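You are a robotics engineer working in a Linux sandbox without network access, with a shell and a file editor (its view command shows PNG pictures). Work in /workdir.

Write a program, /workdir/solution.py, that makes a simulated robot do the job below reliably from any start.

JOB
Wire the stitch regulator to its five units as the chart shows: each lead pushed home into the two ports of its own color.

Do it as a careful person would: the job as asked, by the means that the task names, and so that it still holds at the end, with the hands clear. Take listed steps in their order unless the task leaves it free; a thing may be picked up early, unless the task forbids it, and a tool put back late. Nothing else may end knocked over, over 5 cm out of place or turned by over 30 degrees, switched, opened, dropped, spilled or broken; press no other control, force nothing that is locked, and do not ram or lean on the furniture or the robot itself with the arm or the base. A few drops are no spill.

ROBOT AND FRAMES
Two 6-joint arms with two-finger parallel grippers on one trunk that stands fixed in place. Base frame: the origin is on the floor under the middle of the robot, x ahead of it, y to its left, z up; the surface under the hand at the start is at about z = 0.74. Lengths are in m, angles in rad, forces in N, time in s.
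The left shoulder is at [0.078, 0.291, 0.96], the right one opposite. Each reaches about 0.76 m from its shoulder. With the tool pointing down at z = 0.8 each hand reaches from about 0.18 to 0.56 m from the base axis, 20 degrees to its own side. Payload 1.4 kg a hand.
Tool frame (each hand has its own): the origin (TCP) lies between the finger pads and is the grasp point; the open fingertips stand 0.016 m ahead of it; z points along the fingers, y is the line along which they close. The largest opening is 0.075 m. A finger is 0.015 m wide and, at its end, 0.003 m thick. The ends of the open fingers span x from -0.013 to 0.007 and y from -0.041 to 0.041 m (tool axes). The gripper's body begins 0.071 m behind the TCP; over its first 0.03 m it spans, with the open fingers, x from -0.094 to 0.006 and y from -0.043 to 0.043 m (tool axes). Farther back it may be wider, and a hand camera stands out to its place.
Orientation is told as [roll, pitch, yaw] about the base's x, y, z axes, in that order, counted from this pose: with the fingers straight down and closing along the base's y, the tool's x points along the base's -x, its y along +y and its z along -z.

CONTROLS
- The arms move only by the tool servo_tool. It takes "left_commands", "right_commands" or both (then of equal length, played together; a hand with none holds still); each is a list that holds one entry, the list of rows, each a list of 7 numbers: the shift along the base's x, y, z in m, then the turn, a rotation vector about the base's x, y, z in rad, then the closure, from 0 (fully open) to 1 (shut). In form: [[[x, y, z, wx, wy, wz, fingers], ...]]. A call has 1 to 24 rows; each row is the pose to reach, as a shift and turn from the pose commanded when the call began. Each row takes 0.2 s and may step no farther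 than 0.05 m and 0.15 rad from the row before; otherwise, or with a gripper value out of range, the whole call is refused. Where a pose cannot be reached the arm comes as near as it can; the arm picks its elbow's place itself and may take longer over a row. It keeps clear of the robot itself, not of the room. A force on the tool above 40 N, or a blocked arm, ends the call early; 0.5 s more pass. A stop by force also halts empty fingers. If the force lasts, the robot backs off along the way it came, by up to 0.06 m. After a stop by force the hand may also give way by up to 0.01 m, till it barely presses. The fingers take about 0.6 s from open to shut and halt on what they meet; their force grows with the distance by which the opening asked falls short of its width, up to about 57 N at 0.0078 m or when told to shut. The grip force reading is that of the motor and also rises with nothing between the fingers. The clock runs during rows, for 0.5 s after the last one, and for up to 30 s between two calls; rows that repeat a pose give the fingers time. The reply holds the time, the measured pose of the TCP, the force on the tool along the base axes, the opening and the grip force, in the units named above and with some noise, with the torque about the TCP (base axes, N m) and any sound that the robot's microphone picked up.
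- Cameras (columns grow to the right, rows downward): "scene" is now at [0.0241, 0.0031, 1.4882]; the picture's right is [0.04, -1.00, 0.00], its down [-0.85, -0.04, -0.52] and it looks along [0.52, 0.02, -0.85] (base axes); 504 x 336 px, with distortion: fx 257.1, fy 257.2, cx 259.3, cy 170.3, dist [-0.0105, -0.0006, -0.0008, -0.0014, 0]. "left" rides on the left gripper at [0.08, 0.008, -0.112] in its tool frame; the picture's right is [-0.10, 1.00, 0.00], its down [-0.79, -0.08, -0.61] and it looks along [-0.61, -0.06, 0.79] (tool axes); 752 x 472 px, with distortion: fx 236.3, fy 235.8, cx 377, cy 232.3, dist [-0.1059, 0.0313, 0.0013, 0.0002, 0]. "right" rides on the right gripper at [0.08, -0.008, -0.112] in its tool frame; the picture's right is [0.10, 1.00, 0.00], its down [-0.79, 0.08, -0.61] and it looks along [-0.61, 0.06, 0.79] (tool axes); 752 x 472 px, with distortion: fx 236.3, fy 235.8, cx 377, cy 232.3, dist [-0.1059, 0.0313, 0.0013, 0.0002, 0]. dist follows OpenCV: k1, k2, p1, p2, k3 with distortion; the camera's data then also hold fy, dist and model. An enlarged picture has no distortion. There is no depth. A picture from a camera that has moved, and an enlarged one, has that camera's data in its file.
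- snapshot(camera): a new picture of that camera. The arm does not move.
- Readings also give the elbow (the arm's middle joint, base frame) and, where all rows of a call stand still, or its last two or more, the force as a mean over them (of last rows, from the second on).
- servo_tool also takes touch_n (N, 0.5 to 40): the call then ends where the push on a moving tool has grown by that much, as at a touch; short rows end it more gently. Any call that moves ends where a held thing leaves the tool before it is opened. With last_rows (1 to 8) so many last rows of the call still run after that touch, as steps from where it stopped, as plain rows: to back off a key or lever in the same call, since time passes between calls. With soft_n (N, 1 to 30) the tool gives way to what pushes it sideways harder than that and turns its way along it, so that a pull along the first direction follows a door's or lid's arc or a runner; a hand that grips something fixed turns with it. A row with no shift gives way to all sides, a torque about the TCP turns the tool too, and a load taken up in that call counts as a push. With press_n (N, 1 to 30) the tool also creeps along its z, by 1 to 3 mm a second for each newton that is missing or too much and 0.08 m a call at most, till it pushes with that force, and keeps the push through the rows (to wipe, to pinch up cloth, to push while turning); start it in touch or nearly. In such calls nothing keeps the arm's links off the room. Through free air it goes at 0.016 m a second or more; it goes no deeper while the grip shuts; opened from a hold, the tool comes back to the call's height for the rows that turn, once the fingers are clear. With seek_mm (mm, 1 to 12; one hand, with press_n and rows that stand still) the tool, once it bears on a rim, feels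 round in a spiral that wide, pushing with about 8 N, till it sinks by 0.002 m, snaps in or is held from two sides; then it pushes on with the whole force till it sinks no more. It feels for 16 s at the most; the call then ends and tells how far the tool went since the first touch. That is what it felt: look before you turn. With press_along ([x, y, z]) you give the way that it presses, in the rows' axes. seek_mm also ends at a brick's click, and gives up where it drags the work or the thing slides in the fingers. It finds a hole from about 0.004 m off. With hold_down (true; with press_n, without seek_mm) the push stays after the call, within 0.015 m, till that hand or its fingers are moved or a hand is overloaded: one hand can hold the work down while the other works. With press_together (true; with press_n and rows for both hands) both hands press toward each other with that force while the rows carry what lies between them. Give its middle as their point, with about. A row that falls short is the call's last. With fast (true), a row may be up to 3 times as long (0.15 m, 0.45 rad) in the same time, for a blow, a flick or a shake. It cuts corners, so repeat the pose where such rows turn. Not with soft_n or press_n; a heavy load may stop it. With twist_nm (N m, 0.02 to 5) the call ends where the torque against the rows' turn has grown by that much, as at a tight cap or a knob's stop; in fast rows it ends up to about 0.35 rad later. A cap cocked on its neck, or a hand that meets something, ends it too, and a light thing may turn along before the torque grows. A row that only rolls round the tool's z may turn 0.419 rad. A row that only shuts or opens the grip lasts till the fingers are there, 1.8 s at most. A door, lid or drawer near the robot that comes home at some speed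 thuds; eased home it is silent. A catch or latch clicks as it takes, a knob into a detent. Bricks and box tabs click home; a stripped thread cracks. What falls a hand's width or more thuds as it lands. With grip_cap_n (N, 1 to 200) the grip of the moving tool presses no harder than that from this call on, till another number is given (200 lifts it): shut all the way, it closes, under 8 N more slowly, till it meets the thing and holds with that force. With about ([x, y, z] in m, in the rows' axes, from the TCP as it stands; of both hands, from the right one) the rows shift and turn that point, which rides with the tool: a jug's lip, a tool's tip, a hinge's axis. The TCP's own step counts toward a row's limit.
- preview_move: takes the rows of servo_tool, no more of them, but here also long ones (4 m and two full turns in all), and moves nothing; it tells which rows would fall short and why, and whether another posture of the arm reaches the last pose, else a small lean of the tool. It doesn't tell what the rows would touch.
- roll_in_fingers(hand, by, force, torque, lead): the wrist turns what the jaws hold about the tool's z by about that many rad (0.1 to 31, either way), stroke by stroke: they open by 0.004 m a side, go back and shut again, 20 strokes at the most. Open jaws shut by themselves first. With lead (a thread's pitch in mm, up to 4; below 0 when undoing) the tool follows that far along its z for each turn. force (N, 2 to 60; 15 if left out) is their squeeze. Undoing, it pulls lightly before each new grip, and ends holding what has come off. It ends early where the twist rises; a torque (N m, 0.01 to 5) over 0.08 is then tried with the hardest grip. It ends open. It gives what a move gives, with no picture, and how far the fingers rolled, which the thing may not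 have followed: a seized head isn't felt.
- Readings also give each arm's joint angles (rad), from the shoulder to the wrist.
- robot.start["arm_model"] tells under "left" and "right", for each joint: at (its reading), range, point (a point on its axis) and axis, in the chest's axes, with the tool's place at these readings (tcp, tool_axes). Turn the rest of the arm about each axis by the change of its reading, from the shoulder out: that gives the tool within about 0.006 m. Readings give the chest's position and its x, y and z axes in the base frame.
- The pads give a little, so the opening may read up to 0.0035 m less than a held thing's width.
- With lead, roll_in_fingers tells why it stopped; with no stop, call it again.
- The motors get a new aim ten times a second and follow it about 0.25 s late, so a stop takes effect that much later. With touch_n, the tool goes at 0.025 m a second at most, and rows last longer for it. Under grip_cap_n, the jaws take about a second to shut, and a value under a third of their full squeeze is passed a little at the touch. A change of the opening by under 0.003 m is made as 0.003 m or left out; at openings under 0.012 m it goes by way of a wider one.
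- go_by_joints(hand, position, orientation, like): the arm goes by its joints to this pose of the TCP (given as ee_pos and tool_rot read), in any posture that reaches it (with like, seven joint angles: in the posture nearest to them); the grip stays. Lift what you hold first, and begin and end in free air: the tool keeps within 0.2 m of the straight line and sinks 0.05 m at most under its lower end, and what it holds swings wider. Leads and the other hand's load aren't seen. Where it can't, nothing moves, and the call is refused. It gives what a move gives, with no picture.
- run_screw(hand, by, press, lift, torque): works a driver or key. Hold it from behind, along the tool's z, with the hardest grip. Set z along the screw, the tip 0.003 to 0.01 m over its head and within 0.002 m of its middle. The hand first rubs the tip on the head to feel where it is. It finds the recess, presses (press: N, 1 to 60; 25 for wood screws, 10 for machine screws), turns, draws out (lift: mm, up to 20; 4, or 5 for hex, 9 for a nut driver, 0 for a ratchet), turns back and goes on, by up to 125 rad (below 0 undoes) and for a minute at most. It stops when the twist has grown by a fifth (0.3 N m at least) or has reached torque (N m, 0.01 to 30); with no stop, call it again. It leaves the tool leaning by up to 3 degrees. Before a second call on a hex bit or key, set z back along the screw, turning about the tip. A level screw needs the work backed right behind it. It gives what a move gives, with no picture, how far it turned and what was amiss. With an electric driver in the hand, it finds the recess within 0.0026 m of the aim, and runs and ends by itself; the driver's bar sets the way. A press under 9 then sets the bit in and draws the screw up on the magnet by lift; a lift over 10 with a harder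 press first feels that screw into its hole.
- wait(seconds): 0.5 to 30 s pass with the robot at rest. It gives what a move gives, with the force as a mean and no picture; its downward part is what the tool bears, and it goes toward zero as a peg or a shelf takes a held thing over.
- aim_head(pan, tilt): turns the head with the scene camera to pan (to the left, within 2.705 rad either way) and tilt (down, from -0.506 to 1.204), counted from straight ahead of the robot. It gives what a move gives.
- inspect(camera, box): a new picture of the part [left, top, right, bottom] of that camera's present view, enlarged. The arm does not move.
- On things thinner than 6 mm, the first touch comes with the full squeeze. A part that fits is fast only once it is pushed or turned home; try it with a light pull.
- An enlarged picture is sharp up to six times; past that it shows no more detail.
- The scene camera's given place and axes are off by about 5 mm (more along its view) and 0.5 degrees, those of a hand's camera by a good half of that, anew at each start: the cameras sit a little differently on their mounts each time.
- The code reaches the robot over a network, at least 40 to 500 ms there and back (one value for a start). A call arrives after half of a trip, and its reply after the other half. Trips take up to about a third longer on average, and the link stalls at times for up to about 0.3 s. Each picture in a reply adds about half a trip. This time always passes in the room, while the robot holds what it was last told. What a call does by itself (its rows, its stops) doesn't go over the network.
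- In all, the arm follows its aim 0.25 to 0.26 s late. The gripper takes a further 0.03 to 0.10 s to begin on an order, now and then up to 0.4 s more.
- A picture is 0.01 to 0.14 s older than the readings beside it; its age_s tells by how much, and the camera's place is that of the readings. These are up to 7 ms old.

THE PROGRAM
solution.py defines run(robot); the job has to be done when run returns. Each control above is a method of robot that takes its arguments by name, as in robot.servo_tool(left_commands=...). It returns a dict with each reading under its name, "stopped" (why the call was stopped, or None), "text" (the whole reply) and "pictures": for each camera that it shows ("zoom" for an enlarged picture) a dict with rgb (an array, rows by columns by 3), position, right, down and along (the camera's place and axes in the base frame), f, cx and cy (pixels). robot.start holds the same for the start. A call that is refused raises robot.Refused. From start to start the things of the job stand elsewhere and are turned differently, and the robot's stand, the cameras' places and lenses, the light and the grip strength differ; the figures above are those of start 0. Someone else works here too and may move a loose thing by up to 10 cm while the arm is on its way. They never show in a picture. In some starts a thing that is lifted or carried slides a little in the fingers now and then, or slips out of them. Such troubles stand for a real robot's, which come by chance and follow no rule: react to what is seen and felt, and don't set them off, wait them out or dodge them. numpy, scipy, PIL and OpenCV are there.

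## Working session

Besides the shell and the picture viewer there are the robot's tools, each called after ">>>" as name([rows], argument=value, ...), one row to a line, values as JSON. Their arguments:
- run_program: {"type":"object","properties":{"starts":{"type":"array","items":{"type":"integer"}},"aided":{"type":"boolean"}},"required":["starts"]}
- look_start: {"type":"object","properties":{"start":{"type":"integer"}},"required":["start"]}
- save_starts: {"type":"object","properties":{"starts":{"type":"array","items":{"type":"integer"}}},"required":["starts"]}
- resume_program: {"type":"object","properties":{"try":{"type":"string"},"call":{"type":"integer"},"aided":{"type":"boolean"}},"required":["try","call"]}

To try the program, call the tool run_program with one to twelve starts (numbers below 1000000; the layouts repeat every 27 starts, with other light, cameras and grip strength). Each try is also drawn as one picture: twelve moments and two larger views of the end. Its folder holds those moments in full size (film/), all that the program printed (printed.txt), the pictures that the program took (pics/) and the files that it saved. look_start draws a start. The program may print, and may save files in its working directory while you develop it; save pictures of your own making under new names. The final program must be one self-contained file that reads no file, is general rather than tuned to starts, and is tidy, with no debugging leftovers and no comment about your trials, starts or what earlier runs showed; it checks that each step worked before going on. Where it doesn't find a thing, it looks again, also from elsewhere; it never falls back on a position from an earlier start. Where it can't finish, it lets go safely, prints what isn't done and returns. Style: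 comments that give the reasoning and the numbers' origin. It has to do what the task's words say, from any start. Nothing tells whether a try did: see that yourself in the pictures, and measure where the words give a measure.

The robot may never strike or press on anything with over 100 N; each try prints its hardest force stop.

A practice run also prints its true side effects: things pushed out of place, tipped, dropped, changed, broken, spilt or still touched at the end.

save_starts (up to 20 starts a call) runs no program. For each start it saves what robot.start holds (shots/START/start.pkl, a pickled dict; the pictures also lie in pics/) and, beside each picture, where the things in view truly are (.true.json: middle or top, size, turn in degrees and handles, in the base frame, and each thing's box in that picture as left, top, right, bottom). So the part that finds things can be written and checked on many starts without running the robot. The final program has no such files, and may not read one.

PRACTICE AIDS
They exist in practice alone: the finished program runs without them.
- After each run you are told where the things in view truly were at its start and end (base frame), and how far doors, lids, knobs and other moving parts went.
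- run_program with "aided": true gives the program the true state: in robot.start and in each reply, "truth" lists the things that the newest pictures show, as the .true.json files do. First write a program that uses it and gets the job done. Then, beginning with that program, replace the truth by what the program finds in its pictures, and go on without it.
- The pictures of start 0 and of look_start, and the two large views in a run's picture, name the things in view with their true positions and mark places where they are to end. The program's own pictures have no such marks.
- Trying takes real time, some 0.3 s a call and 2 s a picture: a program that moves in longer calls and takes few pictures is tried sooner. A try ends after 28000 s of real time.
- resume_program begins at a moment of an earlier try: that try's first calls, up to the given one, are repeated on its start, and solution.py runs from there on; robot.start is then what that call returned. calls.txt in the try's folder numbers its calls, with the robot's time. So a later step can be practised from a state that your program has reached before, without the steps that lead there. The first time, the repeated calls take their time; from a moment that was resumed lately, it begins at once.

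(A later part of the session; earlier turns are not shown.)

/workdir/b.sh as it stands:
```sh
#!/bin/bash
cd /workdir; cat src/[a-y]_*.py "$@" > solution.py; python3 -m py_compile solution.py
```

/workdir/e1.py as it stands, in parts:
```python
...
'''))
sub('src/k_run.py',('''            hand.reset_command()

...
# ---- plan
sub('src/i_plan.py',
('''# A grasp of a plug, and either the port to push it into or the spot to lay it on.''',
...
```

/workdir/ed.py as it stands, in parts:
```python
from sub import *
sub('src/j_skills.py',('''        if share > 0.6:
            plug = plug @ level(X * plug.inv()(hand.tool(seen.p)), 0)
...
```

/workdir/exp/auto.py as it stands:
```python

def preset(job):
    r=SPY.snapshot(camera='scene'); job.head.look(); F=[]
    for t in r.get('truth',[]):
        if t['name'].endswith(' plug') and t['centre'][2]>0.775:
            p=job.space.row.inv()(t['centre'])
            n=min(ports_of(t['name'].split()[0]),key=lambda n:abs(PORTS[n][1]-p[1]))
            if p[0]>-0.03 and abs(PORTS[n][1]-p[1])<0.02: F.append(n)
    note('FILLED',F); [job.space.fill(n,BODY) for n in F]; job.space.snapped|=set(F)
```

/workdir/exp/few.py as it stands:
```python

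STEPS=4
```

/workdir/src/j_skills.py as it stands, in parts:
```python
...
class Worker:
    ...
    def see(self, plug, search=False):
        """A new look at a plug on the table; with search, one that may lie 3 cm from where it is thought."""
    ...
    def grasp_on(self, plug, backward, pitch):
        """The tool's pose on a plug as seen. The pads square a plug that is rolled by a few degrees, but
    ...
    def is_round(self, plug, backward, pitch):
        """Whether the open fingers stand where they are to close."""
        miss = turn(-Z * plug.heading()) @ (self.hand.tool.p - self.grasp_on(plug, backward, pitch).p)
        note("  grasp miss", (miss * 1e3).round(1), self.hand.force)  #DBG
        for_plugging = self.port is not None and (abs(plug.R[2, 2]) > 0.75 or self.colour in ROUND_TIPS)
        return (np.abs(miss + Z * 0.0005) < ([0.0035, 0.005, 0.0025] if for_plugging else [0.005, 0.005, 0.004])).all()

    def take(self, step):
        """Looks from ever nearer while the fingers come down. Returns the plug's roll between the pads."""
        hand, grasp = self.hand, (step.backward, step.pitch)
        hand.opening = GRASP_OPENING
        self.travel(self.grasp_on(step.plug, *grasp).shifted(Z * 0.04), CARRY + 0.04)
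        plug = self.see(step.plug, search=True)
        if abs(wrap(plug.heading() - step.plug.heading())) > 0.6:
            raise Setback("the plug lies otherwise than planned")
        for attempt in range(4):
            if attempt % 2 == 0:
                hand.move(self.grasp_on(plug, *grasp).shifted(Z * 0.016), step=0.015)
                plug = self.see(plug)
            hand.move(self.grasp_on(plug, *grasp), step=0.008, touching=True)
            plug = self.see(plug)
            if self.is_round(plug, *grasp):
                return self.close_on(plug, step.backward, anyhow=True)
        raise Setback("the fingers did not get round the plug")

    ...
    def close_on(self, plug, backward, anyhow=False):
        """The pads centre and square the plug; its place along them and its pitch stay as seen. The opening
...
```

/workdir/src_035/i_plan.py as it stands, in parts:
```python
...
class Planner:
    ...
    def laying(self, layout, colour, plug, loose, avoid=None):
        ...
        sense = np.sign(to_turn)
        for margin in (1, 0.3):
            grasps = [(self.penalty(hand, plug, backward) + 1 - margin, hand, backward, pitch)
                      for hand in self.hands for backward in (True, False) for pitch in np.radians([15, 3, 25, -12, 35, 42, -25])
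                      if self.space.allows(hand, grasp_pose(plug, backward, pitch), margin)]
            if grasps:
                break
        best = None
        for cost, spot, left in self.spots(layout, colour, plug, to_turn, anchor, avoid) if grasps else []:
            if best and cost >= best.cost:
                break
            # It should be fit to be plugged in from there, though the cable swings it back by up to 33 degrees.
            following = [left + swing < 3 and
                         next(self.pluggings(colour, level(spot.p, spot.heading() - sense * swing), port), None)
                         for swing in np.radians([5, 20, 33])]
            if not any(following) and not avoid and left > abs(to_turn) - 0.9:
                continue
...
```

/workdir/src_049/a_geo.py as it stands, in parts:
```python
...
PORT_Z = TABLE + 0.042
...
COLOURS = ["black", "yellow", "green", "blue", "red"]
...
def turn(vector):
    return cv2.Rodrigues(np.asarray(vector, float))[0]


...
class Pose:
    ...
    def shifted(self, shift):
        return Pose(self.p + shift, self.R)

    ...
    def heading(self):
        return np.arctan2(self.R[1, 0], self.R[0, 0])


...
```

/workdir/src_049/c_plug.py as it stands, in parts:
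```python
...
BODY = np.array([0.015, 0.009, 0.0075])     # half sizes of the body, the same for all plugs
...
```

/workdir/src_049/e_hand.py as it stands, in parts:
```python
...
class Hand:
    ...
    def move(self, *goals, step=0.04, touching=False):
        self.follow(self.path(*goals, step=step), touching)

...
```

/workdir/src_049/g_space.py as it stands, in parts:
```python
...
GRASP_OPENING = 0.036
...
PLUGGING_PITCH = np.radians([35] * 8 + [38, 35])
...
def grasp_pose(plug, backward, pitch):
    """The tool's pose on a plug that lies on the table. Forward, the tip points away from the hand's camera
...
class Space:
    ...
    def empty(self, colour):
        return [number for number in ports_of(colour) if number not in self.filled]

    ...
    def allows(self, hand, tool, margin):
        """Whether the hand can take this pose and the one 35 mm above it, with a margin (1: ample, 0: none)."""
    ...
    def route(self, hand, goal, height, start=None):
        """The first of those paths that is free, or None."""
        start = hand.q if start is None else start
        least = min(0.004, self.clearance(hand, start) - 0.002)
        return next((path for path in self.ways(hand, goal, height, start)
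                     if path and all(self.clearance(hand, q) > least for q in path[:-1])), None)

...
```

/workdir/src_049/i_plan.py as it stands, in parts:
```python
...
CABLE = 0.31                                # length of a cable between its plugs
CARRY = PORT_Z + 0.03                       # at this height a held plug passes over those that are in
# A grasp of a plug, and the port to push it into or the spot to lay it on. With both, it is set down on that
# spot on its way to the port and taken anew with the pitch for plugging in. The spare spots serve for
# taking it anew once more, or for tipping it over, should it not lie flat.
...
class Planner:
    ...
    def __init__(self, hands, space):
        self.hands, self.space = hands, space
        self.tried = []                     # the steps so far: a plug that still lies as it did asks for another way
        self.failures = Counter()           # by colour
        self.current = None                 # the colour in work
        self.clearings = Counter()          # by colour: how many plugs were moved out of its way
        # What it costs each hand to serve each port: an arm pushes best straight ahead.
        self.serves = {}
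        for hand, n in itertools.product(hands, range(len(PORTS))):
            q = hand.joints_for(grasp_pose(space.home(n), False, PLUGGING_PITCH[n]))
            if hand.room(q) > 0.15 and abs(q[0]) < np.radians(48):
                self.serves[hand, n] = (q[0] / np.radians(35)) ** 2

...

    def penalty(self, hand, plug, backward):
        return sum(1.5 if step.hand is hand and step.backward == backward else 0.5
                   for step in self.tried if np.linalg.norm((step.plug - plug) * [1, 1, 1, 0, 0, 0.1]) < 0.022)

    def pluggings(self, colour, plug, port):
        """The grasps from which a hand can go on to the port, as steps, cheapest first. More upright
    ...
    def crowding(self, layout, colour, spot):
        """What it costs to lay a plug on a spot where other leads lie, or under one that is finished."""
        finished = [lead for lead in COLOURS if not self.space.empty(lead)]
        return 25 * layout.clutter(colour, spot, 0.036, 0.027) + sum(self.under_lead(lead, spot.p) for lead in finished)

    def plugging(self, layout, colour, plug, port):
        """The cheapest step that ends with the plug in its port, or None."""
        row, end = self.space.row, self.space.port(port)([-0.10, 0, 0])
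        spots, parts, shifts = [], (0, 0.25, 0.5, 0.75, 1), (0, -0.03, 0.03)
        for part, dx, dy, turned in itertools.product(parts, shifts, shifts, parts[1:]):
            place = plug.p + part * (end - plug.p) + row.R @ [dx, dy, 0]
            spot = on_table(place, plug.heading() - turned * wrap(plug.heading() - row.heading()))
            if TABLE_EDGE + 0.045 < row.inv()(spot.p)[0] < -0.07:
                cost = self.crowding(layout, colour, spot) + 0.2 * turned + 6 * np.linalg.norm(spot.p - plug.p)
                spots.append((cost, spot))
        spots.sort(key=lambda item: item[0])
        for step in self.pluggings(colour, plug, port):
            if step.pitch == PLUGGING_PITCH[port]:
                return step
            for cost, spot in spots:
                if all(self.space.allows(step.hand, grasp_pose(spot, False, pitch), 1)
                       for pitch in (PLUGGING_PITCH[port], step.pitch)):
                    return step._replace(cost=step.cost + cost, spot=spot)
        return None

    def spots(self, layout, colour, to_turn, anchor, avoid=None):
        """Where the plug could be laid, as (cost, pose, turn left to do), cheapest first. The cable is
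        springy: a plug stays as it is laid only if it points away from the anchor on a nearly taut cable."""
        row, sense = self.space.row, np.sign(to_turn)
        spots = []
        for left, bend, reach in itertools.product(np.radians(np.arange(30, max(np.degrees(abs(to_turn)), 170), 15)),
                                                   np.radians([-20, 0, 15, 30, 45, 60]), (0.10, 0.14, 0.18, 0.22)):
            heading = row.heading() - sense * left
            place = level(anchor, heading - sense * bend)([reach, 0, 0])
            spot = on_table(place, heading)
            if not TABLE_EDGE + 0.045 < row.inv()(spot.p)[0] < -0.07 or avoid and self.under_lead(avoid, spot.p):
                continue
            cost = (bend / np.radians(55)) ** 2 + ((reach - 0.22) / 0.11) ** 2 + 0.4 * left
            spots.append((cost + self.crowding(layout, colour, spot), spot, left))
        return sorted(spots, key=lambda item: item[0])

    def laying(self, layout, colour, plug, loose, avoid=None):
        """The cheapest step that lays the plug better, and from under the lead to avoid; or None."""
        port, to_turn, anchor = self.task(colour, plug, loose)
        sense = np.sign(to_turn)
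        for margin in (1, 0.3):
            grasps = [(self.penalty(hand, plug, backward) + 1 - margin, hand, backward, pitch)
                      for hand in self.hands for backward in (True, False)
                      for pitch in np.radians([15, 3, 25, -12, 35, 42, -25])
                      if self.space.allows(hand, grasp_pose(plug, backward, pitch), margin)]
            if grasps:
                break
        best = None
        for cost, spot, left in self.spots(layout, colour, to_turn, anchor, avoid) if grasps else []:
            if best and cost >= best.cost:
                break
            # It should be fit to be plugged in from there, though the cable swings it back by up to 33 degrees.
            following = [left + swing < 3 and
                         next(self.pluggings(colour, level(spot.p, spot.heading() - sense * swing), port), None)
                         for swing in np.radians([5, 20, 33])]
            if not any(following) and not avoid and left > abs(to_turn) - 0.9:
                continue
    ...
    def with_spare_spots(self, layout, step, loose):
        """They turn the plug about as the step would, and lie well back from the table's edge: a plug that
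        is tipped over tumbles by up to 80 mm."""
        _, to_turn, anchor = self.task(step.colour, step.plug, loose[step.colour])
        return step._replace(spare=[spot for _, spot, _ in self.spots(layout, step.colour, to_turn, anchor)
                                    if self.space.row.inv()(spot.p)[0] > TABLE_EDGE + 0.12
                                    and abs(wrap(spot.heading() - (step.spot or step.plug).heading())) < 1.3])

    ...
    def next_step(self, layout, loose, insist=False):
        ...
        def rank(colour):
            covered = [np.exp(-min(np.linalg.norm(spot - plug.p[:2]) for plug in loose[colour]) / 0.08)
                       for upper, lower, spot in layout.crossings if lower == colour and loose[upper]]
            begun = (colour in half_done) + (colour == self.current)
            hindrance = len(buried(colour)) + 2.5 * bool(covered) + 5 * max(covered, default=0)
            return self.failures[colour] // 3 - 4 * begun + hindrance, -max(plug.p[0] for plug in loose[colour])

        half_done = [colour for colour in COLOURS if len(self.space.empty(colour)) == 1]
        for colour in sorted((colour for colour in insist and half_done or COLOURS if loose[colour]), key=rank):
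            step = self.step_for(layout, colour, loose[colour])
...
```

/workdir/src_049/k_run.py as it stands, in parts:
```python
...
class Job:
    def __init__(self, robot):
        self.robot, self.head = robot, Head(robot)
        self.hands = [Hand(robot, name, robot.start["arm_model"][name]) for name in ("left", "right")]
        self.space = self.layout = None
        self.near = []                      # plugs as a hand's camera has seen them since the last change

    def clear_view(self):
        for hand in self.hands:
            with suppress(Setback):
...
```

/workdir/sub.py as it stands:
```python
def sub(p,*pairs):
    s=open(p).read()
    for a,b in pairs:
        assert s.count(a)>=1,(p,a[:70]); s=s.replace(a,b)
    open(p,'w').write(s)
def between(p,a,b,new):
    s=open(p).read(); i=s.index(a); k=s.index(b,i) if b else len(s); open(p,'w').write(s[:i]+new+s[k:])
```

```bash
cd /workdir && cp -r src src_050 && grep -n "^BODY\|^ON_SIDE\|^TIPS\|^ROUND" src/*.py && cat sub.py && cat > e2.py <<'E'
from sub import *
sub('src/i_plan.py',
("""        self.failures = Counter()           # by colour
""","""        self.failures = Counter()           # by colour: the setbacks since its last plug went home
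"""),
("""    def penalty(self, hand, plug, backward):
        return sum(1.5 if step.hand is hand and step.backward == backward else 0.5
                   for step in self.tried if np.linalg.norm((step.plug - plug) * [1, 1, 1, 0, 0, 0.1]) < 0.022)
""","""    def in_vain(self, plug):
        \"\"\"The steps that found the plug as it lies now, within 22 mm or 13 degrees.\"\"\"
        return [step for step in self.tried if np.linalg.norm((step.plug - plug) * [1, 1, 1, 0, 0, 0.1]) < 0.022]

    def penalty(self, hand, plug, backward):
        return sum(1.5 if step.hand is hand and step.backward == backward else 0.5 for step in self.in_vain(plug))

    def gets_to(self, hand, plug, backward, pitch):
        return self.space.route(hand, grasp_pose(plug, backward, pitch).shifted(Z * HOVER), CARRY + HOVER) is not None
"""),
("""        for step in self.pluggings(colour, plug, port):
            if step.pitch == PLUGGING_PITCH[port]:
""","""        for step in self.pluggings(colour, plug, port):
            if not self.gets_to(step.hand, plug, False, step.pitch):
                continue
            if step.pitch == PLUGGING_PITCH[port]:
"""),
("""    def spots(self, layout, colour, to_turn, anchor, avoid=None):
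        \"\"\"Where the plug could be laid, as (cost, pose, turn left to do), cheapest first. The cable is
        springy: a plug stays as it is laid only if it points away from the anchor on a nearly taut cable.\"\"\"
        row, sense = self.space.row, np.sign(to_turn)
""","""    def spots(self, layout, colour, plug, to_turn, anchor, avoid=None):
        \"\"\"Where the plug could be laid, as (cost, pose, turn left to do), cheapest first. The cable is
        springy: a plug stays as it is laid only if it points away from the anchor on a nearly taut cable.
        Where it has sprung back from before, it would do so again.\"\"\"
        row, sense = self.space.row, np.sign(to_turn)
        sprung = [step.spot.p for step in self.in_vain(plug) if step.port is None]
"""),
("""            spots.append((cost + self.crowding(layout, colour, spot), spot, left))
""","""            cost += sum(3 * np.exp(-np.sum((spot.p - p) ** 2) / 0.04 ** 2) for p in sprung)
            spots.append((cost + self.crowding(layout, colour, spot), spot, left))
"""),
("""                      if self.space.allows(hand, grasp_pose(plug, backward, pitch), margin)]
""","""                      if self.space.allows(hand, grasp_pose(plug, backward, pitch), margin)
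                      and self.gets_to(hand, plug, backward, pitch)]
"""),
("self.spots(layout, colour, to_turn, anchor, avoid) if grasps","self.spots(layout, colour, plug, to_turn, anchor, avoid) if grasps"),
("""        return step._replace(spare=[spot for _, spot, _ in self.spots(layout, step.colour, to_turn, anchor)
""","""        return step._replace(spare=[spot for _, spot, _ in self.spots(layout, step.colour, step.plug, to_turn, anchor)
"""),
("""CARRY = PORT_Z + 0.03                       # at this height a held plug passes over those that are in
""","""CARRY = PORT_Z + 0.03                       # at this height a held plug passes over those that are in
HOVER = 0.04                                # from so far above its grasp, a hand first looks at a plug
"""),
("""        no other lead is turned to while one is half done.\"\"\"""",
"""        no other lead is turned to while one is half done. After four setbacks a lead waits for the others,
        since it may be one of them that is in its way.\"\"\""""),
("""            return self.failures[colour] // 3 - 4 * begun + hindrance, -max(plug.p[0] for plug in loose[colour])

        half_done = [colour for colour in COLOURS if len(self.space.empty(colour)) == 1]
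""","""            return self.failures[colour] // 4, hindrance - 4 * begun, -max(plug.p[0] for plug in loose[colour])

        half_done = [colour for colour in COLOURS if len(self.space.empty(colour)) == 1 and self.failures[colour] < 4]
"""))
sub('src/k_run.py',
("""                self.near = []
            except""","""                self.near = []
                if step.port in self.space.filled:
                    planner.failures[step.colour] = 0
            except"""))
sub('src/j_skills.py',
("""        \"\"\"Looks from ever nearer while the fingers come down. Returns the plug's roll between the pads.\"\"\"""",
"""        \"\"\"Looks from ever nearer while the fingers come down. If they don't get there, one may stand on a
        plug that lies alongside; opened less, it goes in between. Returns the plug's roll between the pads.\"\"\""""),
("shifted(Z * 0.04), CARRY + 0.04)\n        plug = self.see(step.plug, search=True)","shifted(Z * HOVER), CARRY + HOVER)\n        plug = self.see(step.plug, search=True)"),
("""        for attempt in range(4):
            if attempt % 2 == 0:
                hand.move(self.grasp_on(plug, *grasp).shifted(Z * 0.016), step=0.015)
                plug = self.see(plug)
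            hand.move(self.grasp_on(plug, *grasp), step=0.008, touching=True)
            plug = self.see(plug)
            if self.is_round(plug, *grasp):
                return self.close_on(plug, step.backward, anyhow=True)
""","""        for opening in (GRASP_OPENING, 2 * BODY[1] + 0.007, 2 * BODY[1] + 0.003):
            hand.opening = opening
            hand.move(self.grasp_on(plug, *grasp).shifted(Z * 0.016), step=0.015)
            plug = self.see(plug)
            for _ in range(2):
                hand.move(self.grasp_on(plug, *grasp), step=0.008, touching=True)
                plug = self.see(plug)
                if self.is_round(plug, *grasp):
                    return self.close_on(plug, step.backward, anyhow=True)
"""))
E
python3 e2.py && python3 an64.py 8; sed -n 1,198p src/c_plug.py
```

```text
src/c_plug.py:5:BODY = np.array([0.015, 0.009, 0.0075])     # half sizes of the body, the same for all plugs
src/c_plug.py:6:ROUNDING = 0.003                            # radius of the body's edges
src/c_plug.py:7:ON_SIDE = BODY[[0, 2, 1]]                   # those of a plug that stands on its side
src/c_plug.py:10:TIPS = {"black": (0.010, 0.0028, 0.0028), "yellow": (0.013, 0.0058, 0.004), "green": (0.013, 0.0058, 0.004),
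src/c_plug.py:12:ROUND_TIPS = ("black", "red")               # these go in with the plug on its side too
def sub(p,*pairs):
    s=open(p).read()
    for a,b in pairs:
        assert s.count(a)>=1,(p,a[:70]); s=s.replace(a,b)
    open(p,'w').write(s)
def between(p,a,b,new):
    s=open(p).read(); i=s.index(a); k=s.index(b,i) if b else len(s); open(p,'w').write(s[:i]+new+s[k:])
[('black', 0.335), ('yellow', 0.255), ('green', 0.178), ('black', 0.1), ('yellow', 0.05), ('green', 0.0), ('blue', -0.05), ('red', -0.1), ('blue', -0.205), ('red', -0.315)]
STEP 4.7 left green (-200,197 123) B 15 -> (-190,191 60)  route True
   2.1s
STEP 5.7 right green (-200,197 123) A 35 -> (-80,220 45)  route True
   2.6s
STEP 7.9 left green (-200,197 123) B 15 -> (-170,156 60)  route True
   2.7s
STEP 8.6 right green (-200,197 123) A 25 -> (-80,140 45)  route True
   2.8s
STEP 11.1 left green (-200,197 123) B 15 -> (-137,213 60)  route True
   2.6s
STEP 11.8 right green (-200,197 123) A 25 -> (-179,99 75)  route True
   2.7s
STEP 13.9 left green (-200,197 123) B -12 -> (-80,100 45)  route True
   2.7s
STEP 14.6 right green (-200,197 123) A 25 -> (-80,180 45)  route True
   3.1s

# ---------------------------------------------------------------------------
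# Plugs. A plug's frame: origin in the middle of its body, x toward its tip, z through its broad face.
# ---------------------------------------------------------------------------
BODY = np.array([0.015, 0.009, 0.0075])     # half sizes of the body, the same for all plugs
ROUNDING = 0.003                            # radius of the body's edges
ON_SIDE = BODY[[0, 2, 1]]                   # those of a plug that stands on its side
BOOT = 0.010                                # length of the cone that leads the cable out
# The metal tip: length, half width, half height.
TIPS = {"black": (0.010, 0.0028, 0.0028), "yellow": (0.013, 0.0058, 0.004), "green": (0.013, 0.0058, 0.004),
        "blue": (0.009, 0.006, 0.0023), "red": (0.030, 0.0032, 0.0032)}
ROUND_TIPS = ("black", "red")               # these go in with the plug on its side too
CORNERS = np.array(list(itertools.product((-1, 1), repeat=3)), float)


def on_table(place, heading, body=BODY):
    """The pose of a plug that lies flat on the table under this place."""
    return level([*place[:2], TABLE + body[2]], heading)


def tip_corners(colour):
    length, width, height = TIPS[colour]
    return CORNERS * [length / 2, width, height] + X * (BODY[0] + length / 2)


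def boot_corners(length=BOOT):
    width = np.where(CORNERS[:, :1] > 0, 0.004, 0.0022)
    return CORNERS * (X * length / 2 + width * (Y + Z)) - X * (BODY[0] + length / 2)


def covered(uv, outline, margin=0.0):
    hull = cv2.convexHull(np.float32(outline))
    return np.array([cv2.pointPolygonTest(hull, (float(u), float(v)), True) > -margin for u, v in uv], bool)


def body_outline(eye, body):
    """Points of the body's outline seen from eye, half a millimetre apart, with the outward direction and
    the outline's direction. The body is a core box with a ball rolled round it."""
    core = body - ROUNDING
    points, outs, alongs = [], [], []
    for signs in CORNERS:
        corner = signs * core
        ray = unit(corner - eye)
        across = unit(np.cross(ray, Y if abs(ray[1]) < 0.7 else X))
        for angle in np.arange(0, 2 * np.pi, 0.0005 / ROUNDING):
            out = np.cos(angle) * across + np.sin(angle) * np.cross(ray, across)
            if (out * signs).min() > 0.05:
                points.append(corner + (ROUNDING - 0.0001) * out)       # the corners are cut a little flat
                outs.append(out)
                alongs.append(np.cross(ray, out))
        for axis in np.flatnonzero(signs > 0):
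            along = np.eye(3)[axis]
            out = unit(np.cross(along, ray))
            out *= np.sign(out @ signs)
            if (out * signs).min() > -0.02:
                length = 2 * core[axis]
                for t in np.linspace(0, length, int(length * np.linalg.norm(np.cross(along, ray)) / 0.0005) + 2):
                    points.append(corner - t * along + ROUNDING * out)
                    outs.append(out)
                    alongs.append(along)
    return np.array(points), np.array(outs), np.array(alongs)


def plug_edges(view, plug, colour, reach, hidden, body):
    """Points of the body's outline (plug frame), the pixels found for them and the normals there."""
    eye = plug.inv()(view.pose.p)
    points, outs, alongs = body_outline(eye, body)
    uv = view.project(plug(points))
    pixel = view.f[0] / np.linalg.norm(eye)
    free = ~covered(uv, view.project(plug(boot_corners(BOOT + 0.004))), 0.001 * pixel)
    if hidden:
        free &= ~hidden(points, plug(points))
    if eye[0] > 0:
        free &= ~covered(uv, view.project(plug(tip_corners(colour))), 0.0005 * pixel)
    points, outs, alongs = points[free], outs[free], alongs[free]
    offsets = np.arange(-reach, reach + 1e-9, 0.0001)
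    lines = points[:, None] + offsets[:, None] * outs[:, None]
    # Each profile is the mean of three side by side, against the grain of the picture.
    uv = np.stack([view.project(plug(lines + s * alongs[:, None])) for s in (-0.0004, 0, 0.0004)])
    rgb = np.log(np.stack([sample(view.rgb[..., c], uv).mean(0) for c in range(3)], -1) + 15)
    slope = gaussian_filter1d(rgb, 1.5, axis=1, order=1)
    if colour == "black":
        has = None
        strength = np.abs(slope.mean(2))
        least = 0.012
    else:
        has = sample(view.map(colour), uv).mean(0)
        fall = np.maximum(-gaussian_filter1d(has, 2.5, axis=1, order=1), 0)
        strength = np.sqrt(np.linalg.norm(slope, axis=2) * fall)
        least = 0.025
    found, height = strongest(strength * np.exp(-0.5 * (offsets / reach) ** 2), offsets)
    edge = view.project(plug(points + found[:, None] * outs))
    tangent = view.project(plug(points + found[:, None] * outs + 1e-3 * alongs)) - edge
    good = view.inside(uv[1]).all(1) & (height > least)
    return points[good], edge[good], unit(tangent[:, ::-1] * [1, -1] + 1e-9)[good], len(points)


def fit_plug(view, plug, colour, deviations, bands=(0.003, 0.002, 0.001, 0.0007), hidden=None, body=BODY):
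    """Refines a plug's pose on its outline. deviations: how far the pose may be off, along and about
    the plug's axes. hidden tells which points to leave out. Returns the pose and the share of the outline
    that fits."""
    def moved(x):
        return plug @ Pose(x[:3], turn(x[3:]))

    prior = information_of(deviations)
    pixel = view.f[0] / np.linalg.norm(plug.p - view.pose.p)
    change = np.zeros(6)
    for band in bands:
        points, edge, normal, count = plug_edges(view, moved(change), colour, band, hidden, body)
        if len(points) < 10:
            return plug, 0.0
        change, _, error = solve(lambda x: ((view.project(moved(x)(points)) - edge) * normal).sum(1),
                                 max(0.6, 0.2 * band * pixel), prior, change, 4)
    fit_plug.last = (points, edge, normal, error)  #DBG
    return moved(change), (np.abs(error) < max(0.7, 0.0003 * pixel)).sum() / count


def plane(xs, ys, z):
    return np.stack([*np.meshgrid(xs, ys), np.full((len(ys), len(xs)), z)], -1)


def from_above(view, colour, xs, ys, z, dark=0.7):
    """The picture laid onto a level plane: how much each spot has the lead's colour, and where it is in view."""
    grid = plane(xs, ys, z)
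    if colour != "black":
        return view.warp(view.map(colour), grid)
    # Black is what has no colour and less than the share dark of the light of the table round it.
    light, seen = view.warp(view.rgb.max(2), grid)
    light[~seen] = np.median(light[seen]) if seen.any() else 1
    size = int(0.04 / (xs[1] - xs[0])) | 1
    ground = cv2.morphologyEx(cv2.blur(light, (3, 3)), cv2.MORPH_CLOSE, np.ones((size, size)))
    coloured, _ = view.warp(sum(view.map(other) for other in COLOURS[1:]), grid)
    return np.clip(0.5 + (dark - light / (ground + 1)) / 0.3, 0, 1) * np.clip(1 - 3 * coloured, 0, 1), seen


def find_plugs(view, colour, low, high, step=0.001):
    """Plugs of a colour that lie on the table between the corners low and high, as (score, pose), best first."""
    z = TABLE + BODY[2]
    margin = int(0.06 / step)
    xs, ys = [np.arange(a - margin * step, b + margin * step, step) for a, b in zip(low, high)]
    flat, _ = from_above(view, colour, xs, ys, z)
    disc = cv2.getStructuringElement(cv2.MORPH_ELLIPSE, (int(0.016 / step) | 1,) * 2).astype("f4")
    solid = cv2.GaussianBlur(cv2.filter2D(flat, -1, disc / disc.sum()), (0, 0), 0.004 / step)
    peaks = (solid == cv2.dilate(solid, disc.astype("u1"))) & (solid > 0.45)
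    peaks = np.argwhere(peaks[margin:-margin, margin:-margin]) + margin
    half, play = int(0.042 / step), int(0.012 / step)
    found = []
    for k, i in sorted(peaks, key=lambda peak: -solid[tuple(peak)])[:10]:
        middle = np.array([xs[i], ys[k], z])
        window = flat[k - half - play:k + half + play + 1, i - half - play:i + half + play + 1]

        def shape(plug, points):
            rays = plug(points) - view.pose.p
            spots = view.pose.p + rays * ((z - view.pose.p[2]) / rays[:, 2:])
            hull = cv2.convexHull(np.int32(np.round(((spots - middle)[:, :2] / step + half) * 16)))
            return cv2.fillConvexPoly(np.zeros((2 * half + 1,) * 2, "f4"), hull, 1, shift=4)

        best = (0, None)
        for heading in np.radians(np.arange(0, 360, 7.5)):
            plug = level(middle, heading)
            # The body has the colour and the ring round it has not. The boot and the cable's start,
            # against the same spot before the tip, tell back from front.
            body = shape(plug, CORNERS * (BODY - 0.001))
            tail = shape(plug, boot_corners(BOOT + 0.008) * [1, 0.8, 0.5]) * (1 - body)
            nose = shape(plug, boot_corners(BOOT + 0.008) * [-1, 0.8, 0.5]) * (1 - body)
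            ring = shape(plug, CORNERS * (BODY + [0.004, 0.004, 0])) * (1 - shape(plug, CORNERS * BODY)) * (1 - tail)
            pattern = sum(weight * part / max(part.sum(), 1)
                          for weight, part in ((0.75, body), (-0.75, ring), (0.25, tail), (-0.25, nose)))
            _, score, _, spot = cv2.minMaxLoc(cv2.matchTemplate(window, pattern.astype("f4"), cv2.TM_CCORR))
            if score > best[0]:
                best = (score, plug.shifted(np.r_[np.array(spot) - play, 0] * step))
        if best[0] > 0.3:
            found.append(best)
    found.sort(key=lambda item: -item[0])
    return [item for n, item in enumerate(found)
            if all(np.linalg.norm(item[1].p - other.p) > 0.016 for _, other in found[:n])]


def refine_plug(view, colour, plug, search):
    """A plug's pose in a near view, and how well it fits. It may lie on its side, or tilted on a cable.
    Its outline does not tell back from front, so that stays as given."""
    def score(guess, deviations):
        fit, share = fit_plug(view, guess, colour, deviations)
        # A narrower plug looks like one that is farther off, but none lies below the table.
        return fit, share - max(TABLE + BODY[2] - 0.004 - fit.p[2], 0) / 0.012

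    guesses = [plug]
    for _, found in find_plugs(view, colour, plug.p[:2] - 0.03, plug.p[:2] + 0.03, 0.0007)[:2] if search else []:
        guesses.append(level(found.p, found.heading() + np.pi * (np.cos(found.heading() - plug.heading()) < 0)))
        guesses.append(level(found.p, plug.heading()))
    fit, share = best_fit(score(guess, [0.005, 0.005, 0.003, 0.01, 0.01, 0.2]) for guess in guesses)
    if share < 0.8:
        flat = [level(guess.p, guess.heading()) for guess in [fit] + guesses[1:2]]
        guesses = [fit] + [pose @ Pose(Z * 0.002, turn(np.array(tilt))) for pose in flat
                           for tilt in ((np.pi / 2, 0, 0), (0.75, 0, 0), (-0.75, 0, 0), (0, 0.25, 0), (0, -0.25, 0))]
        tilted = [score(guess, [0.004] * 3 + [0.15, 0.1, 0.1]) for guess in guesses]
        fit, share = best_fit([(fit, share + 0.1)] + tilted)        # in doubt it lies flat
    return fit, share
```

```bash
cd /workdir && printf '\nSTEPS=7\n' > exp/seven.py && ./b.sh exp/dbg.py exp/auto.py exp/few.py
```

```text
(no output)
```

>>> resume_program(try="050_start14", call=113, aided=true)

```text
start 14: the program ran to its end; ended at 335 s after 141 calls; force stops 0; side effects: none; picture: runs/051_start14/film.png
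truly, at the start (base frame, m): black lead middle [0.461, 0.364, 0.743]; black plug middle [0.37, 0.425, 0.747], turned 79.0 degrees; black plug middle [0.354, 0.342, 0.747], turned 79.0 degrees; yellow lead middle [0.511, 0.246, 0.744]; yellow plug middle [0.443, 0.236, 0.747], turned 129.0 degrees; yellow plug middle [0.496, 0.171, 0.747], turned 129.0 degrees; green lead middle [0.531, 0.044, 0.743]; green plug middle [0.475, 0.071, 0.747], turned 100.0 degrees; green plug middle [0.489, -0.012, 0.747], turned 100.0 degrees; blue lead middle [0.518, -0.156, 0.743]; blue plug middle [0.462, -0.168, 0.747], turned 91.0 degrees; blue plug middle [0.463, -0.252, 0.747], turned 91.0 degrees; red lead middle [0.464, -0.263, 0.743]; red plug middle [0.349, -0.261, 0.747], turned 111.0 degrees; red plug middle [0.379, -0.339, 0.747], turned 111.0 degrees
truly, at the end (base frame, m): black lead middle [0.461, 0.364, 0.743]; black plug middle [0.37, 0.425, 0.747], turned 79.0 degrees; black plug middle [0.354, 0.342, 0.747], turned 77.0 degrees; yellow lead middle [0.454, 0.098, 0.763]; yellow plug middle [0.363, 0.167, 0.748], turned 70.0 degrees; yellow plug middle [0.531, 0.1, 0.782], turned -90.0 degrees; green lead middle [0.465, 0.072, 0.743]; green plug middle [0.362, 0.142, 0.747], turned 50.0 degrees; green plug middle [0.467, -0.021, 0.747], turned 153.0 degrees; blue lead middle [0.518, -0.156, 0.743]; blue plug middle [0.462, -0.168, 0.747], turned 91.0 degrees; blue plug middle [0.463, -0.252, 0.747], turned 91.0 degrees; red lead middle [0.464, -0.263, 0.743]; red plug middle [0.349, -0.261, 0.747], turned 111.0 degrees; red plug middle [0.379, -0.339, 0.747], turned 111.0 degrees
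Setback with the yellow lead: the fingers did not get round the plug
Setback with the yellow lead: the fingers did not get round the plug
Setback with the yellow lead: the fingers did not get round the plug
Setback with the yellow lead: the fingers did not get round the plug
Not done: the black lead is not home in its unit; the yellow lead is not home in its unit; the green lead is not home in its unit; the black lead is not home in the regulator; the green lead is not home in the regulator; the blue lead is not home in the regulator; the red lead is not home in the regulator; the blue lead is not home in its unit; the red lead is not home in its unit.
calls 141 clock 332.6
```

```bash
cd /workdir; cut -c1-170 runs/051_start14/notes.txt | sed -n 1,62p; cat an46.py
```

```text
6 row [553.6  56.1 782. ] [0.  0.  0.7]
8 FILLED [4]
12 left fingers [-1.   3.1 -1.8] [ 0.  0. -0.] 1.0
14   sight [ 0 12 16  0  9  4  6  8 16  0] [11.1 -4.3  7.1] [ 1.1 -4.4  1.9]
16   sight [ 0 16 16  1 10 16  8  7 11  0] [-0.7  1.9 -1.4] [ 0.2 -0.4  0.2]
18   sight [ 0 15  5  0 11 15  7  0  0  0] [-0.3 -1.7 -1.6] [-0.1 -0.5 -0.4]
23 right fingers [-3.   0.7  1.2] [-0. -0.  0.] 0.83
25   sight [ 0  0  4  0  6 12 15  8 16 16] [17.4  5.   2.7] [-1.4 -2.5  1.1]
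27   sight [ 0  0  1  1  4 16 16 13 16  0] [ 0.7 -1.2  3.2] [-0.3  0.1  0.1]
29   sight [ 0  0  0  0  5 16 16 16 16  4] [1.1 3.2 1.3] [-0.1  0.4  0.3]
33 LAYOUT t=206 bla:(-175,375 171)1.6(-191,292 169)1.6(-29,426 194)1.2 yel:(-185,120 155)1.7 gre:(-76,-70 241)1.9(-190,95 132)1.8 blu:(-82,-302 180)1.8(-83,-218 181)1.8 r
33 SEATED 4:1.0/0.7
33 STEP 4.8 left yellow (-185,120 155) B 3 -> (-127,224 60) 
36   see yellow [-186.2  117.   -30.8] [ -1.   -0.1 155.3] 0.98 err [ 8. -0.  3.] -0
38   see yellow [-185.9  116.9  -30.8] [ -1.6  -0.4 155.4] 0.97 err [ 8. -0.  3.] 0
40   see yellow [-185.6  116.6  -31.8] [ -2.5  -0.5 155.3] 0.98 err [ 9. -0.  2.] -0
40   grasp miss [-1.   0.1  8.4] [0.1 0.8 6.1]
42   see yellow [-185.3  116.6  -32.6] [ -3.2  -0.6 155.3] 0.96 err [ 9. -0.  1.] -0
42   grasp miss [-0.7  0.1  9. ] [0.5 0.3 6.9]
44   see yellow [-184.1  116.4  -31.7] [ -3.2  -0.7 155.9] 0.97 err [9. 0. 2.] 1
46   see yellow [-183.4  118.1  -32.6] [ -3.2  -1.  156.1] 0.97 err [10.  2.  1.] 1
46   grasp miss [-1.   1.9  8.8] [0.3 0.  7. ]
48   see yellow [-183.3  118.4  -32.1] [ -2.8  -1.1 156.3] 0.97 err [10.  2.  2.] 1
48   grasp miss [-1.1  1.8  8.4] [-0.4 -0.9  7.1]
50   see yellow [-181.9  116.3  -31.7] [ -1.5  -0.8 157.8] 1.0 err [10.  1.  2.] 1
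52   see yellow [-182.   114.9  -32.6] [ -2.2  -0.9 158.1] 1.0 err [10. -0.  1.] -0
52   grasp miss [-3.  -1.3  8.9] [-2.3  2.4  5.6]
54   see yellow [-182.5  114.2  -32.8] [ -2.4  -1.  158.4] 0.99 err [10. -1.  1.] 0
54   grasp miss [-2.9 -1.2  9. ] [-0.6 -0.2  6.7]
54 SETBACK the fingers did not get round the plug
60 LAYOUT t=237 bla:(-191,292 169)1.6(-175,375 171)1.6 yel:(-182,119 158)1.8 gre:(-77,-70 241)1.9(-188,94 134)1.8 blu:(-82,-302 180)1.8(-84,-218 181)1.8 red:(-186,-307 20
60 SEATED 4:0.8/0.6
60 STEP 8.2 left yellow (-183,114 158) B 3 -> (-80,190 60) 
63   see yellow [-184.1  114.8  -29.6] [ -1.8  -0.7 158.5] 0.94 err [ 8. -0.  4.] 0
65   see yellow [-182.1  116.7  -31.8] [ -2.9  -0.9 158.9] 0.99 err [10.  2.  2.] 1
67   see yellow [-181.7  115.5  -32.8] [ -3.3  -1.1 158.6] 0.98 err [11.  0.  1.] 0
67   grasp miss [ 0.2 -0.1  9.3] [-1.1  0.   7.2]
69   see yellow [-182.   114.7  -32.7] [ -3.5  -0.9 158.4] 0.99 err [10. -0.  1.] 0
69   grasp miss [-0.1  0.   9. ] [-2.8  1.9  8.1]
71   see yellow [-181.7  115.5  -31.6] [ -3.2  -1.1 158.8] 0.97 err [10.  0.  2.] 0
73   see yellow [-181.   116.7  -32.9] [ -3.6  -1.1 158.9] 0.97 err [10.  2.  1.] 1
73   grasp miss [-2.9  1.6  9.1] [-1.5 -0.2  8.1]
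75   see yellow [-180.9  116.9  -32.9] [ -3.5  -1.3 158.7] 0.96 err [10.  2.  1.] 0
75   grasp miss [-2.9  1.5  9.1] [ 0.3 -0.7  7.8]
77   see yellow [-180.1  116.2  -31.9] [ -3.5  -1.5 158.1] 0.97 err [10.  1.  2.] 1
79   see yellow [-180.2  115.8  -33. ] [ -3.2  -1.5 157.9] 1.0 err [10.  1.  1.] 1
79   grasp miss [-1.5 -0.7  9.3] [-2.  -0.1  7.6]
81   see yellow [-180.4  115.   -32.6] [ -3.   -1.5 157.7] 0.99 err [10.  0.  1.] 0
81   grasp miss [-1.7 -0.7  9. ] [ 1.3 -0.4  7.5]
81 SETBACK the fingers did not get round the plug
87 LAYOUT t=269 bla:(-191,292 169)1.6(-175,375 171)1.6 yel:(-181,118 158)1.9 gre:(-77,-70 242)1.9(-186,93 138)1.8 blu:(-82,-302 180)1.8(-84,-218 181)1.8 red:(-186,-307 20
87 SEATED 4:0.9/0.6
87 STEP 9.2 left yellow (-180,115 158) B 15 -> (-190,241 75) 
90   see yellow [-183.4  115.5  -30. ] [ -1.5  -1.1 157.8] 1.0 err [7. 0. 4.] 0
92   see yellow [-182.5  114.9  -30.9] [ -1.5  -1.2 157.7] 1.0 err [ 8. -0.  3.] 0
94   see yellow [-181.9  116.1  -31.4] [ -1.6  -1.4 158. ] 0.99 err [8. 1. 3.] 1
94   grasp miss [1.4 0.4 9.3] [-1.1  1.4  7.7]
96   see yellow [-181.8  116.1  -31.4] [ -1.5  -1.4 157.9] 1.0 err [8. 1. 3.] 1
96   grasp miss [1.2 0.4 9.2] [0.5 0.5 9.6]
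98   see yellow [-181.3  116.   -31. ] [ -1.6  -1.3 158. ] 1.0 err [9. 1. 3.] 1
100   see yellow [-181.6  116.   -31.7] [ -1.6  -1.3 158. ] 1.0 err [9. 1. 2.] 1
100   grasp miss [-3.4  0.1  9.3] [-1.7  1.   7.9]
import sys
from dev import *
ims=[]
for a in sys.argv[1:]:
    name,n=a.split(':'); R=Run(name); n=int(n)
    if n in R.layouts(): im=R.top(n,0.001); im=cv2.resize(im,(752,275)); im=np.vstack([im,np.zeros((472-275,752,3),'u1')])
    else: im=cv2.resize(bgr(R.view(n)),(752,472))
    ims.append(cv2.resize(im,None,fx=0.8,fy=0.8))
while len(ims)%3: ims.append(ims[0]*0)
cv2.imwrite('o.png',np.vstack([np.hstack(ims[i:i+3]) for i in range(0,len(ims),3)]))
```

```bash
cd /workdir && python3 an46.py 051_start14:38 051_start14:42 051_start14:44 051_start14:48 051_start14:50 051_start14:54 051_start14:77 051_start14:81 051_start14:100
```

```text
(no output)
```

View /workdir/o.png

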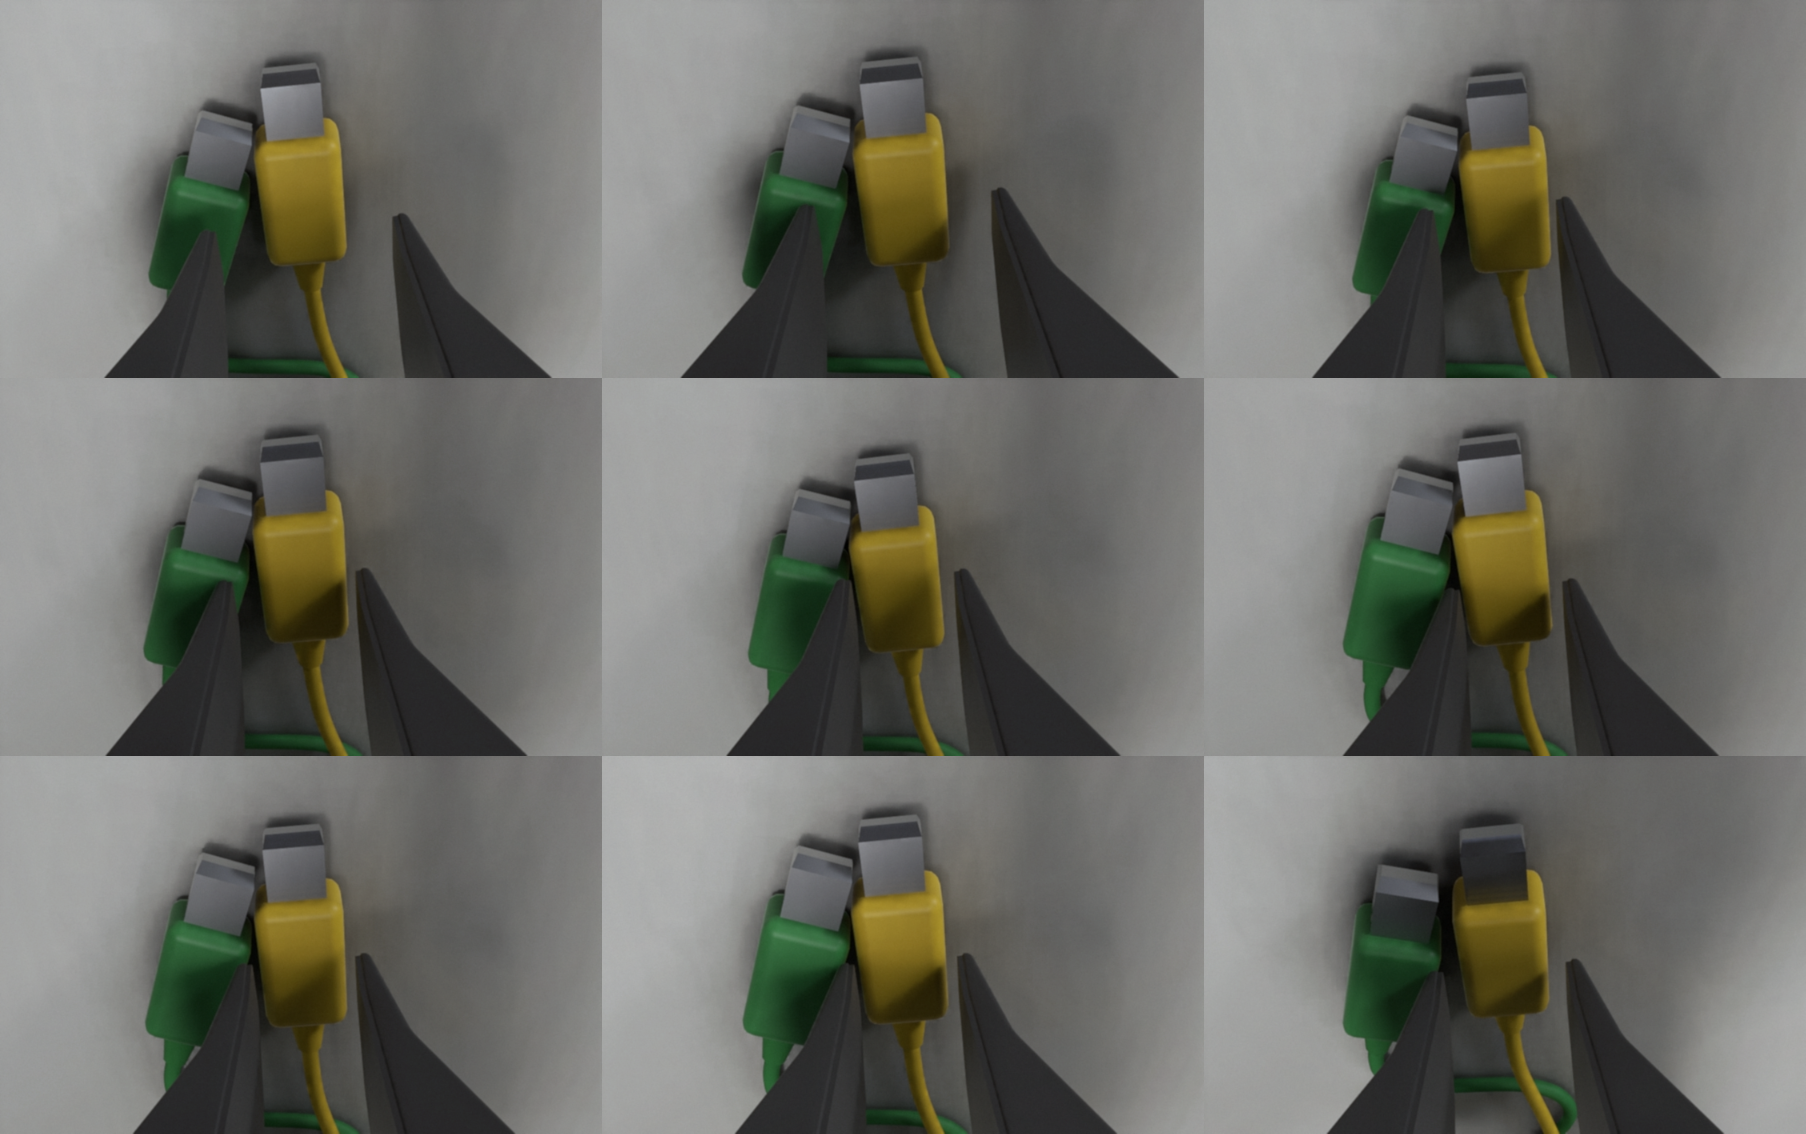

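```bash
cd /workdir && cat > e2.py <<'E'
from sub import *
sub('src/j_skills.py',
("""plug that lies alongside; opened less, it goes in between. Returns the plug's roll between the pads.\"\"\"""",
"""plug that lies alongside. Then they are opened less and slid in from behind or in front of the body,
        which pushes that one aside. Returns the plug's roll between the pads.\"\"\""""),
("""        for opening in (GRASP_OPENING, 2 * BODY[1] + 0.007, 2 * BODY[1] + 0.003):
            hand.opening = opening
            hand.move(self.grasp_on(plug, *grasp).shifted(Z * 0.016), step=0.015)
            plug = self.see(plug)
""","""        for along in (0, -0.028, 0.028):
            hand.move(self.grasp_on(plug, *grasp).shifted(Z * 0.016), step=0.015)
            plug = self.see(plug)
            start = self.grasp_on(plug, *grasp).shifted(turn(Z * plug.heading()) @ X * along)
            if along and self.space.allows(hand, start, 0):
                hand.opening = 2 * BODY[1] + 0.008
                hand.move(start.shifted(Z * 0.016), start, step=0.01, touching=True)
"""))
E
python3 e2.py && ./b.sh exp/dbg.py exp/auto.py exp/few.py
```

```text
(no output)
```

>>> resume_program(try="050_start14", call=113, aided=true)

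```text
start 14: the program ran to its end; ended at 394 s after 149 calls; force stops 0; side effects: none; picture: runs/052_start14/film.png
truly, at the start (base frame, m): black lead middle [0.461, 0.364, 0.743]; black plug middle [0.37, 0.425, 0.747], turned 79.0 degrees; black plug middle [0.354, 0.342, 0.747], turned 79.0 degrees; yellow lead middle [0.511, 0.246, 0.744]; yellow plug middle [0.443, 0.236, 0.747], turned 129.0 degrees; yellow plug middle [0.496, 0.171, 0.747], turned 129.0 degrees; green lead middle [0.531, 0.044, 0.743]; green plug middle [0.475, 0.071, 0.747], turned 100.0 degrees; green plug middle [0.489, -0.012, 0.747], turned 100.0 degrees; blue lead middle [0.518, -0.156, 0.743]; blue plug middle [0.462, -0.168, 0.747], turned 91.0 degrees; blue plug middle [0.463, -0.252, 0.747], turned 91.0 degrees; red lead middle [0.464, -0.263, 0.743]; red plug middle [0.349, -0.261, 0.747], turned 111.0 degrees; red plug middle [0.379, -0.339, 0.747], turned 111.0 degrees
truly, at the end (base frame, m): black lead middle [0.461, 0.364, 0.743]; black plug middle [0.37, 0.425, 0.747], turned 79.0 degrees; black plug middle [0.354, 0.342, 0.747], turned 77.0 degrees; yellow lead middle [0.475, 0.185, 0.773]; yellow plug middle [0.531, 0.305, 0.782], turned -90.0 degrees; yellow plug middle [0.531, 0.1, 0.782], turned -91.0 degrees; green lead middle [0.415, 0.23, 0.76]; green plug middle [0.345, 0.142, 0.747], turned 150.0 degrees; green plug middle [0.532, 0.228, 0.782], turned -90.0 degrees; blue lead middle [0.518, -0.156, 0.743]; blue plug middle [0.462, -0.168, 0.747], turned 91.0 degrees; blue plug middle [0.463, -0.252, 0.747], turned 91.0 degrees; red lead middle [0.464, -0.263, 0.743]; red plug middle [0.349, -0.261, 0.747], turned 111.0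 degrees; red plug middle [0.379, -0.339, 0.747], turned 111.0 degrees
Not done: the black lead is not home in its unit; the black lead is not home in the regulator; the green lead is not home in the regulator; the blue lead is not home in the regulator; the red lead is not home in the regulator; the blue lead is not home in its unit; the red lead is not home in its unit.
calls 149 clock 391.1
```

```bash
cd /workdir; cut -c1-150 runs/052_start14/notes.txt | sed -n 12,32p; ./b.sh exp/dbg.py exp/auto.py exp/seven.py
```

```text
33 SEATED 4:1.1/0.6
33 STEP 4.8 left yellow (-185,120 155) B 3 -> (-127,224 60) 
36   see yellow [-186.1  116.4  -30.7] [ -0.8  -0.1 155.3] 0.99 err [ 8. -1.  3.] -0
38   see yellow [-185.9  116.7  -31. ] [ -1.5  -0.3 155.4] 0.96 err [ 8. -1.  3.] 0
40   see yellow [-186.1  116.2  -31.5] [ -1.9  -0.4 155.3] 0.85 err [ 8. -1.  3.] 0
40   grasp miss [-2.3  0.3  7.7] [0.9 0.5 5.2]
42   see yellow [-185.4  116.6  -32.3] [ -2.8  -0.5 155.3] 0.95 err [ 8. -1.  2.] -0
42   grasp miss [-1.9  0.3  8.5] [-0.6 -0.8  7.2]
44   see yellow [-185.   117.7  -31. ] [ -2.4  -0.3 155.7] 0.95 err [9. 0. 3.] 0
47   see yellow [-184.4  117.5  -32.5] [ -2.   -0.7 155.7] 1.0 err [9. 0. 2.] 0
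47   grasp miss [ 1.2 -1.1 -1.8] [ 2.  -0.5 -1.4]
48   width 0.0171 held [-0.1 -0.  11. ] [180.    3.5   0. ] seen [-0.1 -1.1 11. ] [178.1   3.5   0.4]
56 LAYOUT t=243 bla:(-191,291 169)1.6(-175,374 171)1.6 yel:(-132,195 108)1.9 gre:(-77,-70 241)1.9(-191,89 139)1.8 blu:(-82,-302 180)1.8(-84,-218 181)1
56 SEATED 4:1.1/0.6
56 STEP 1.8 left yellow (-132,195 108) A 3 -> (-94,210 81) 1
59   see yellow [-130.8  195.1  -32.1] [  0.8   0.3 108.3] 0.99 err [7. 3. 3.] 1
61   see yellow [-130.9  193.3  -32.8] [  1.9   1.3 108.1] 0.84 err [7. 2. 2.] 1
63   see yellow [-130.8  194.1  -34.2] [  1.3   2.6 108. ] 0.97 err [7. 2. 1.] 1
63   grasp miss [-1.1 -0.5  2. ] [0.4 0.7 1.7]
64   width 0.0171 held [-5.6  0.  15.2] [180.   -5.6 180. ] seen [-5.6  0.5 15.2] [-178.7   -5.6 -180. ]
69   loose [-9.5 -1.2  1.2] [-0.5  0.4  7.4] 1.0 0.0209
```

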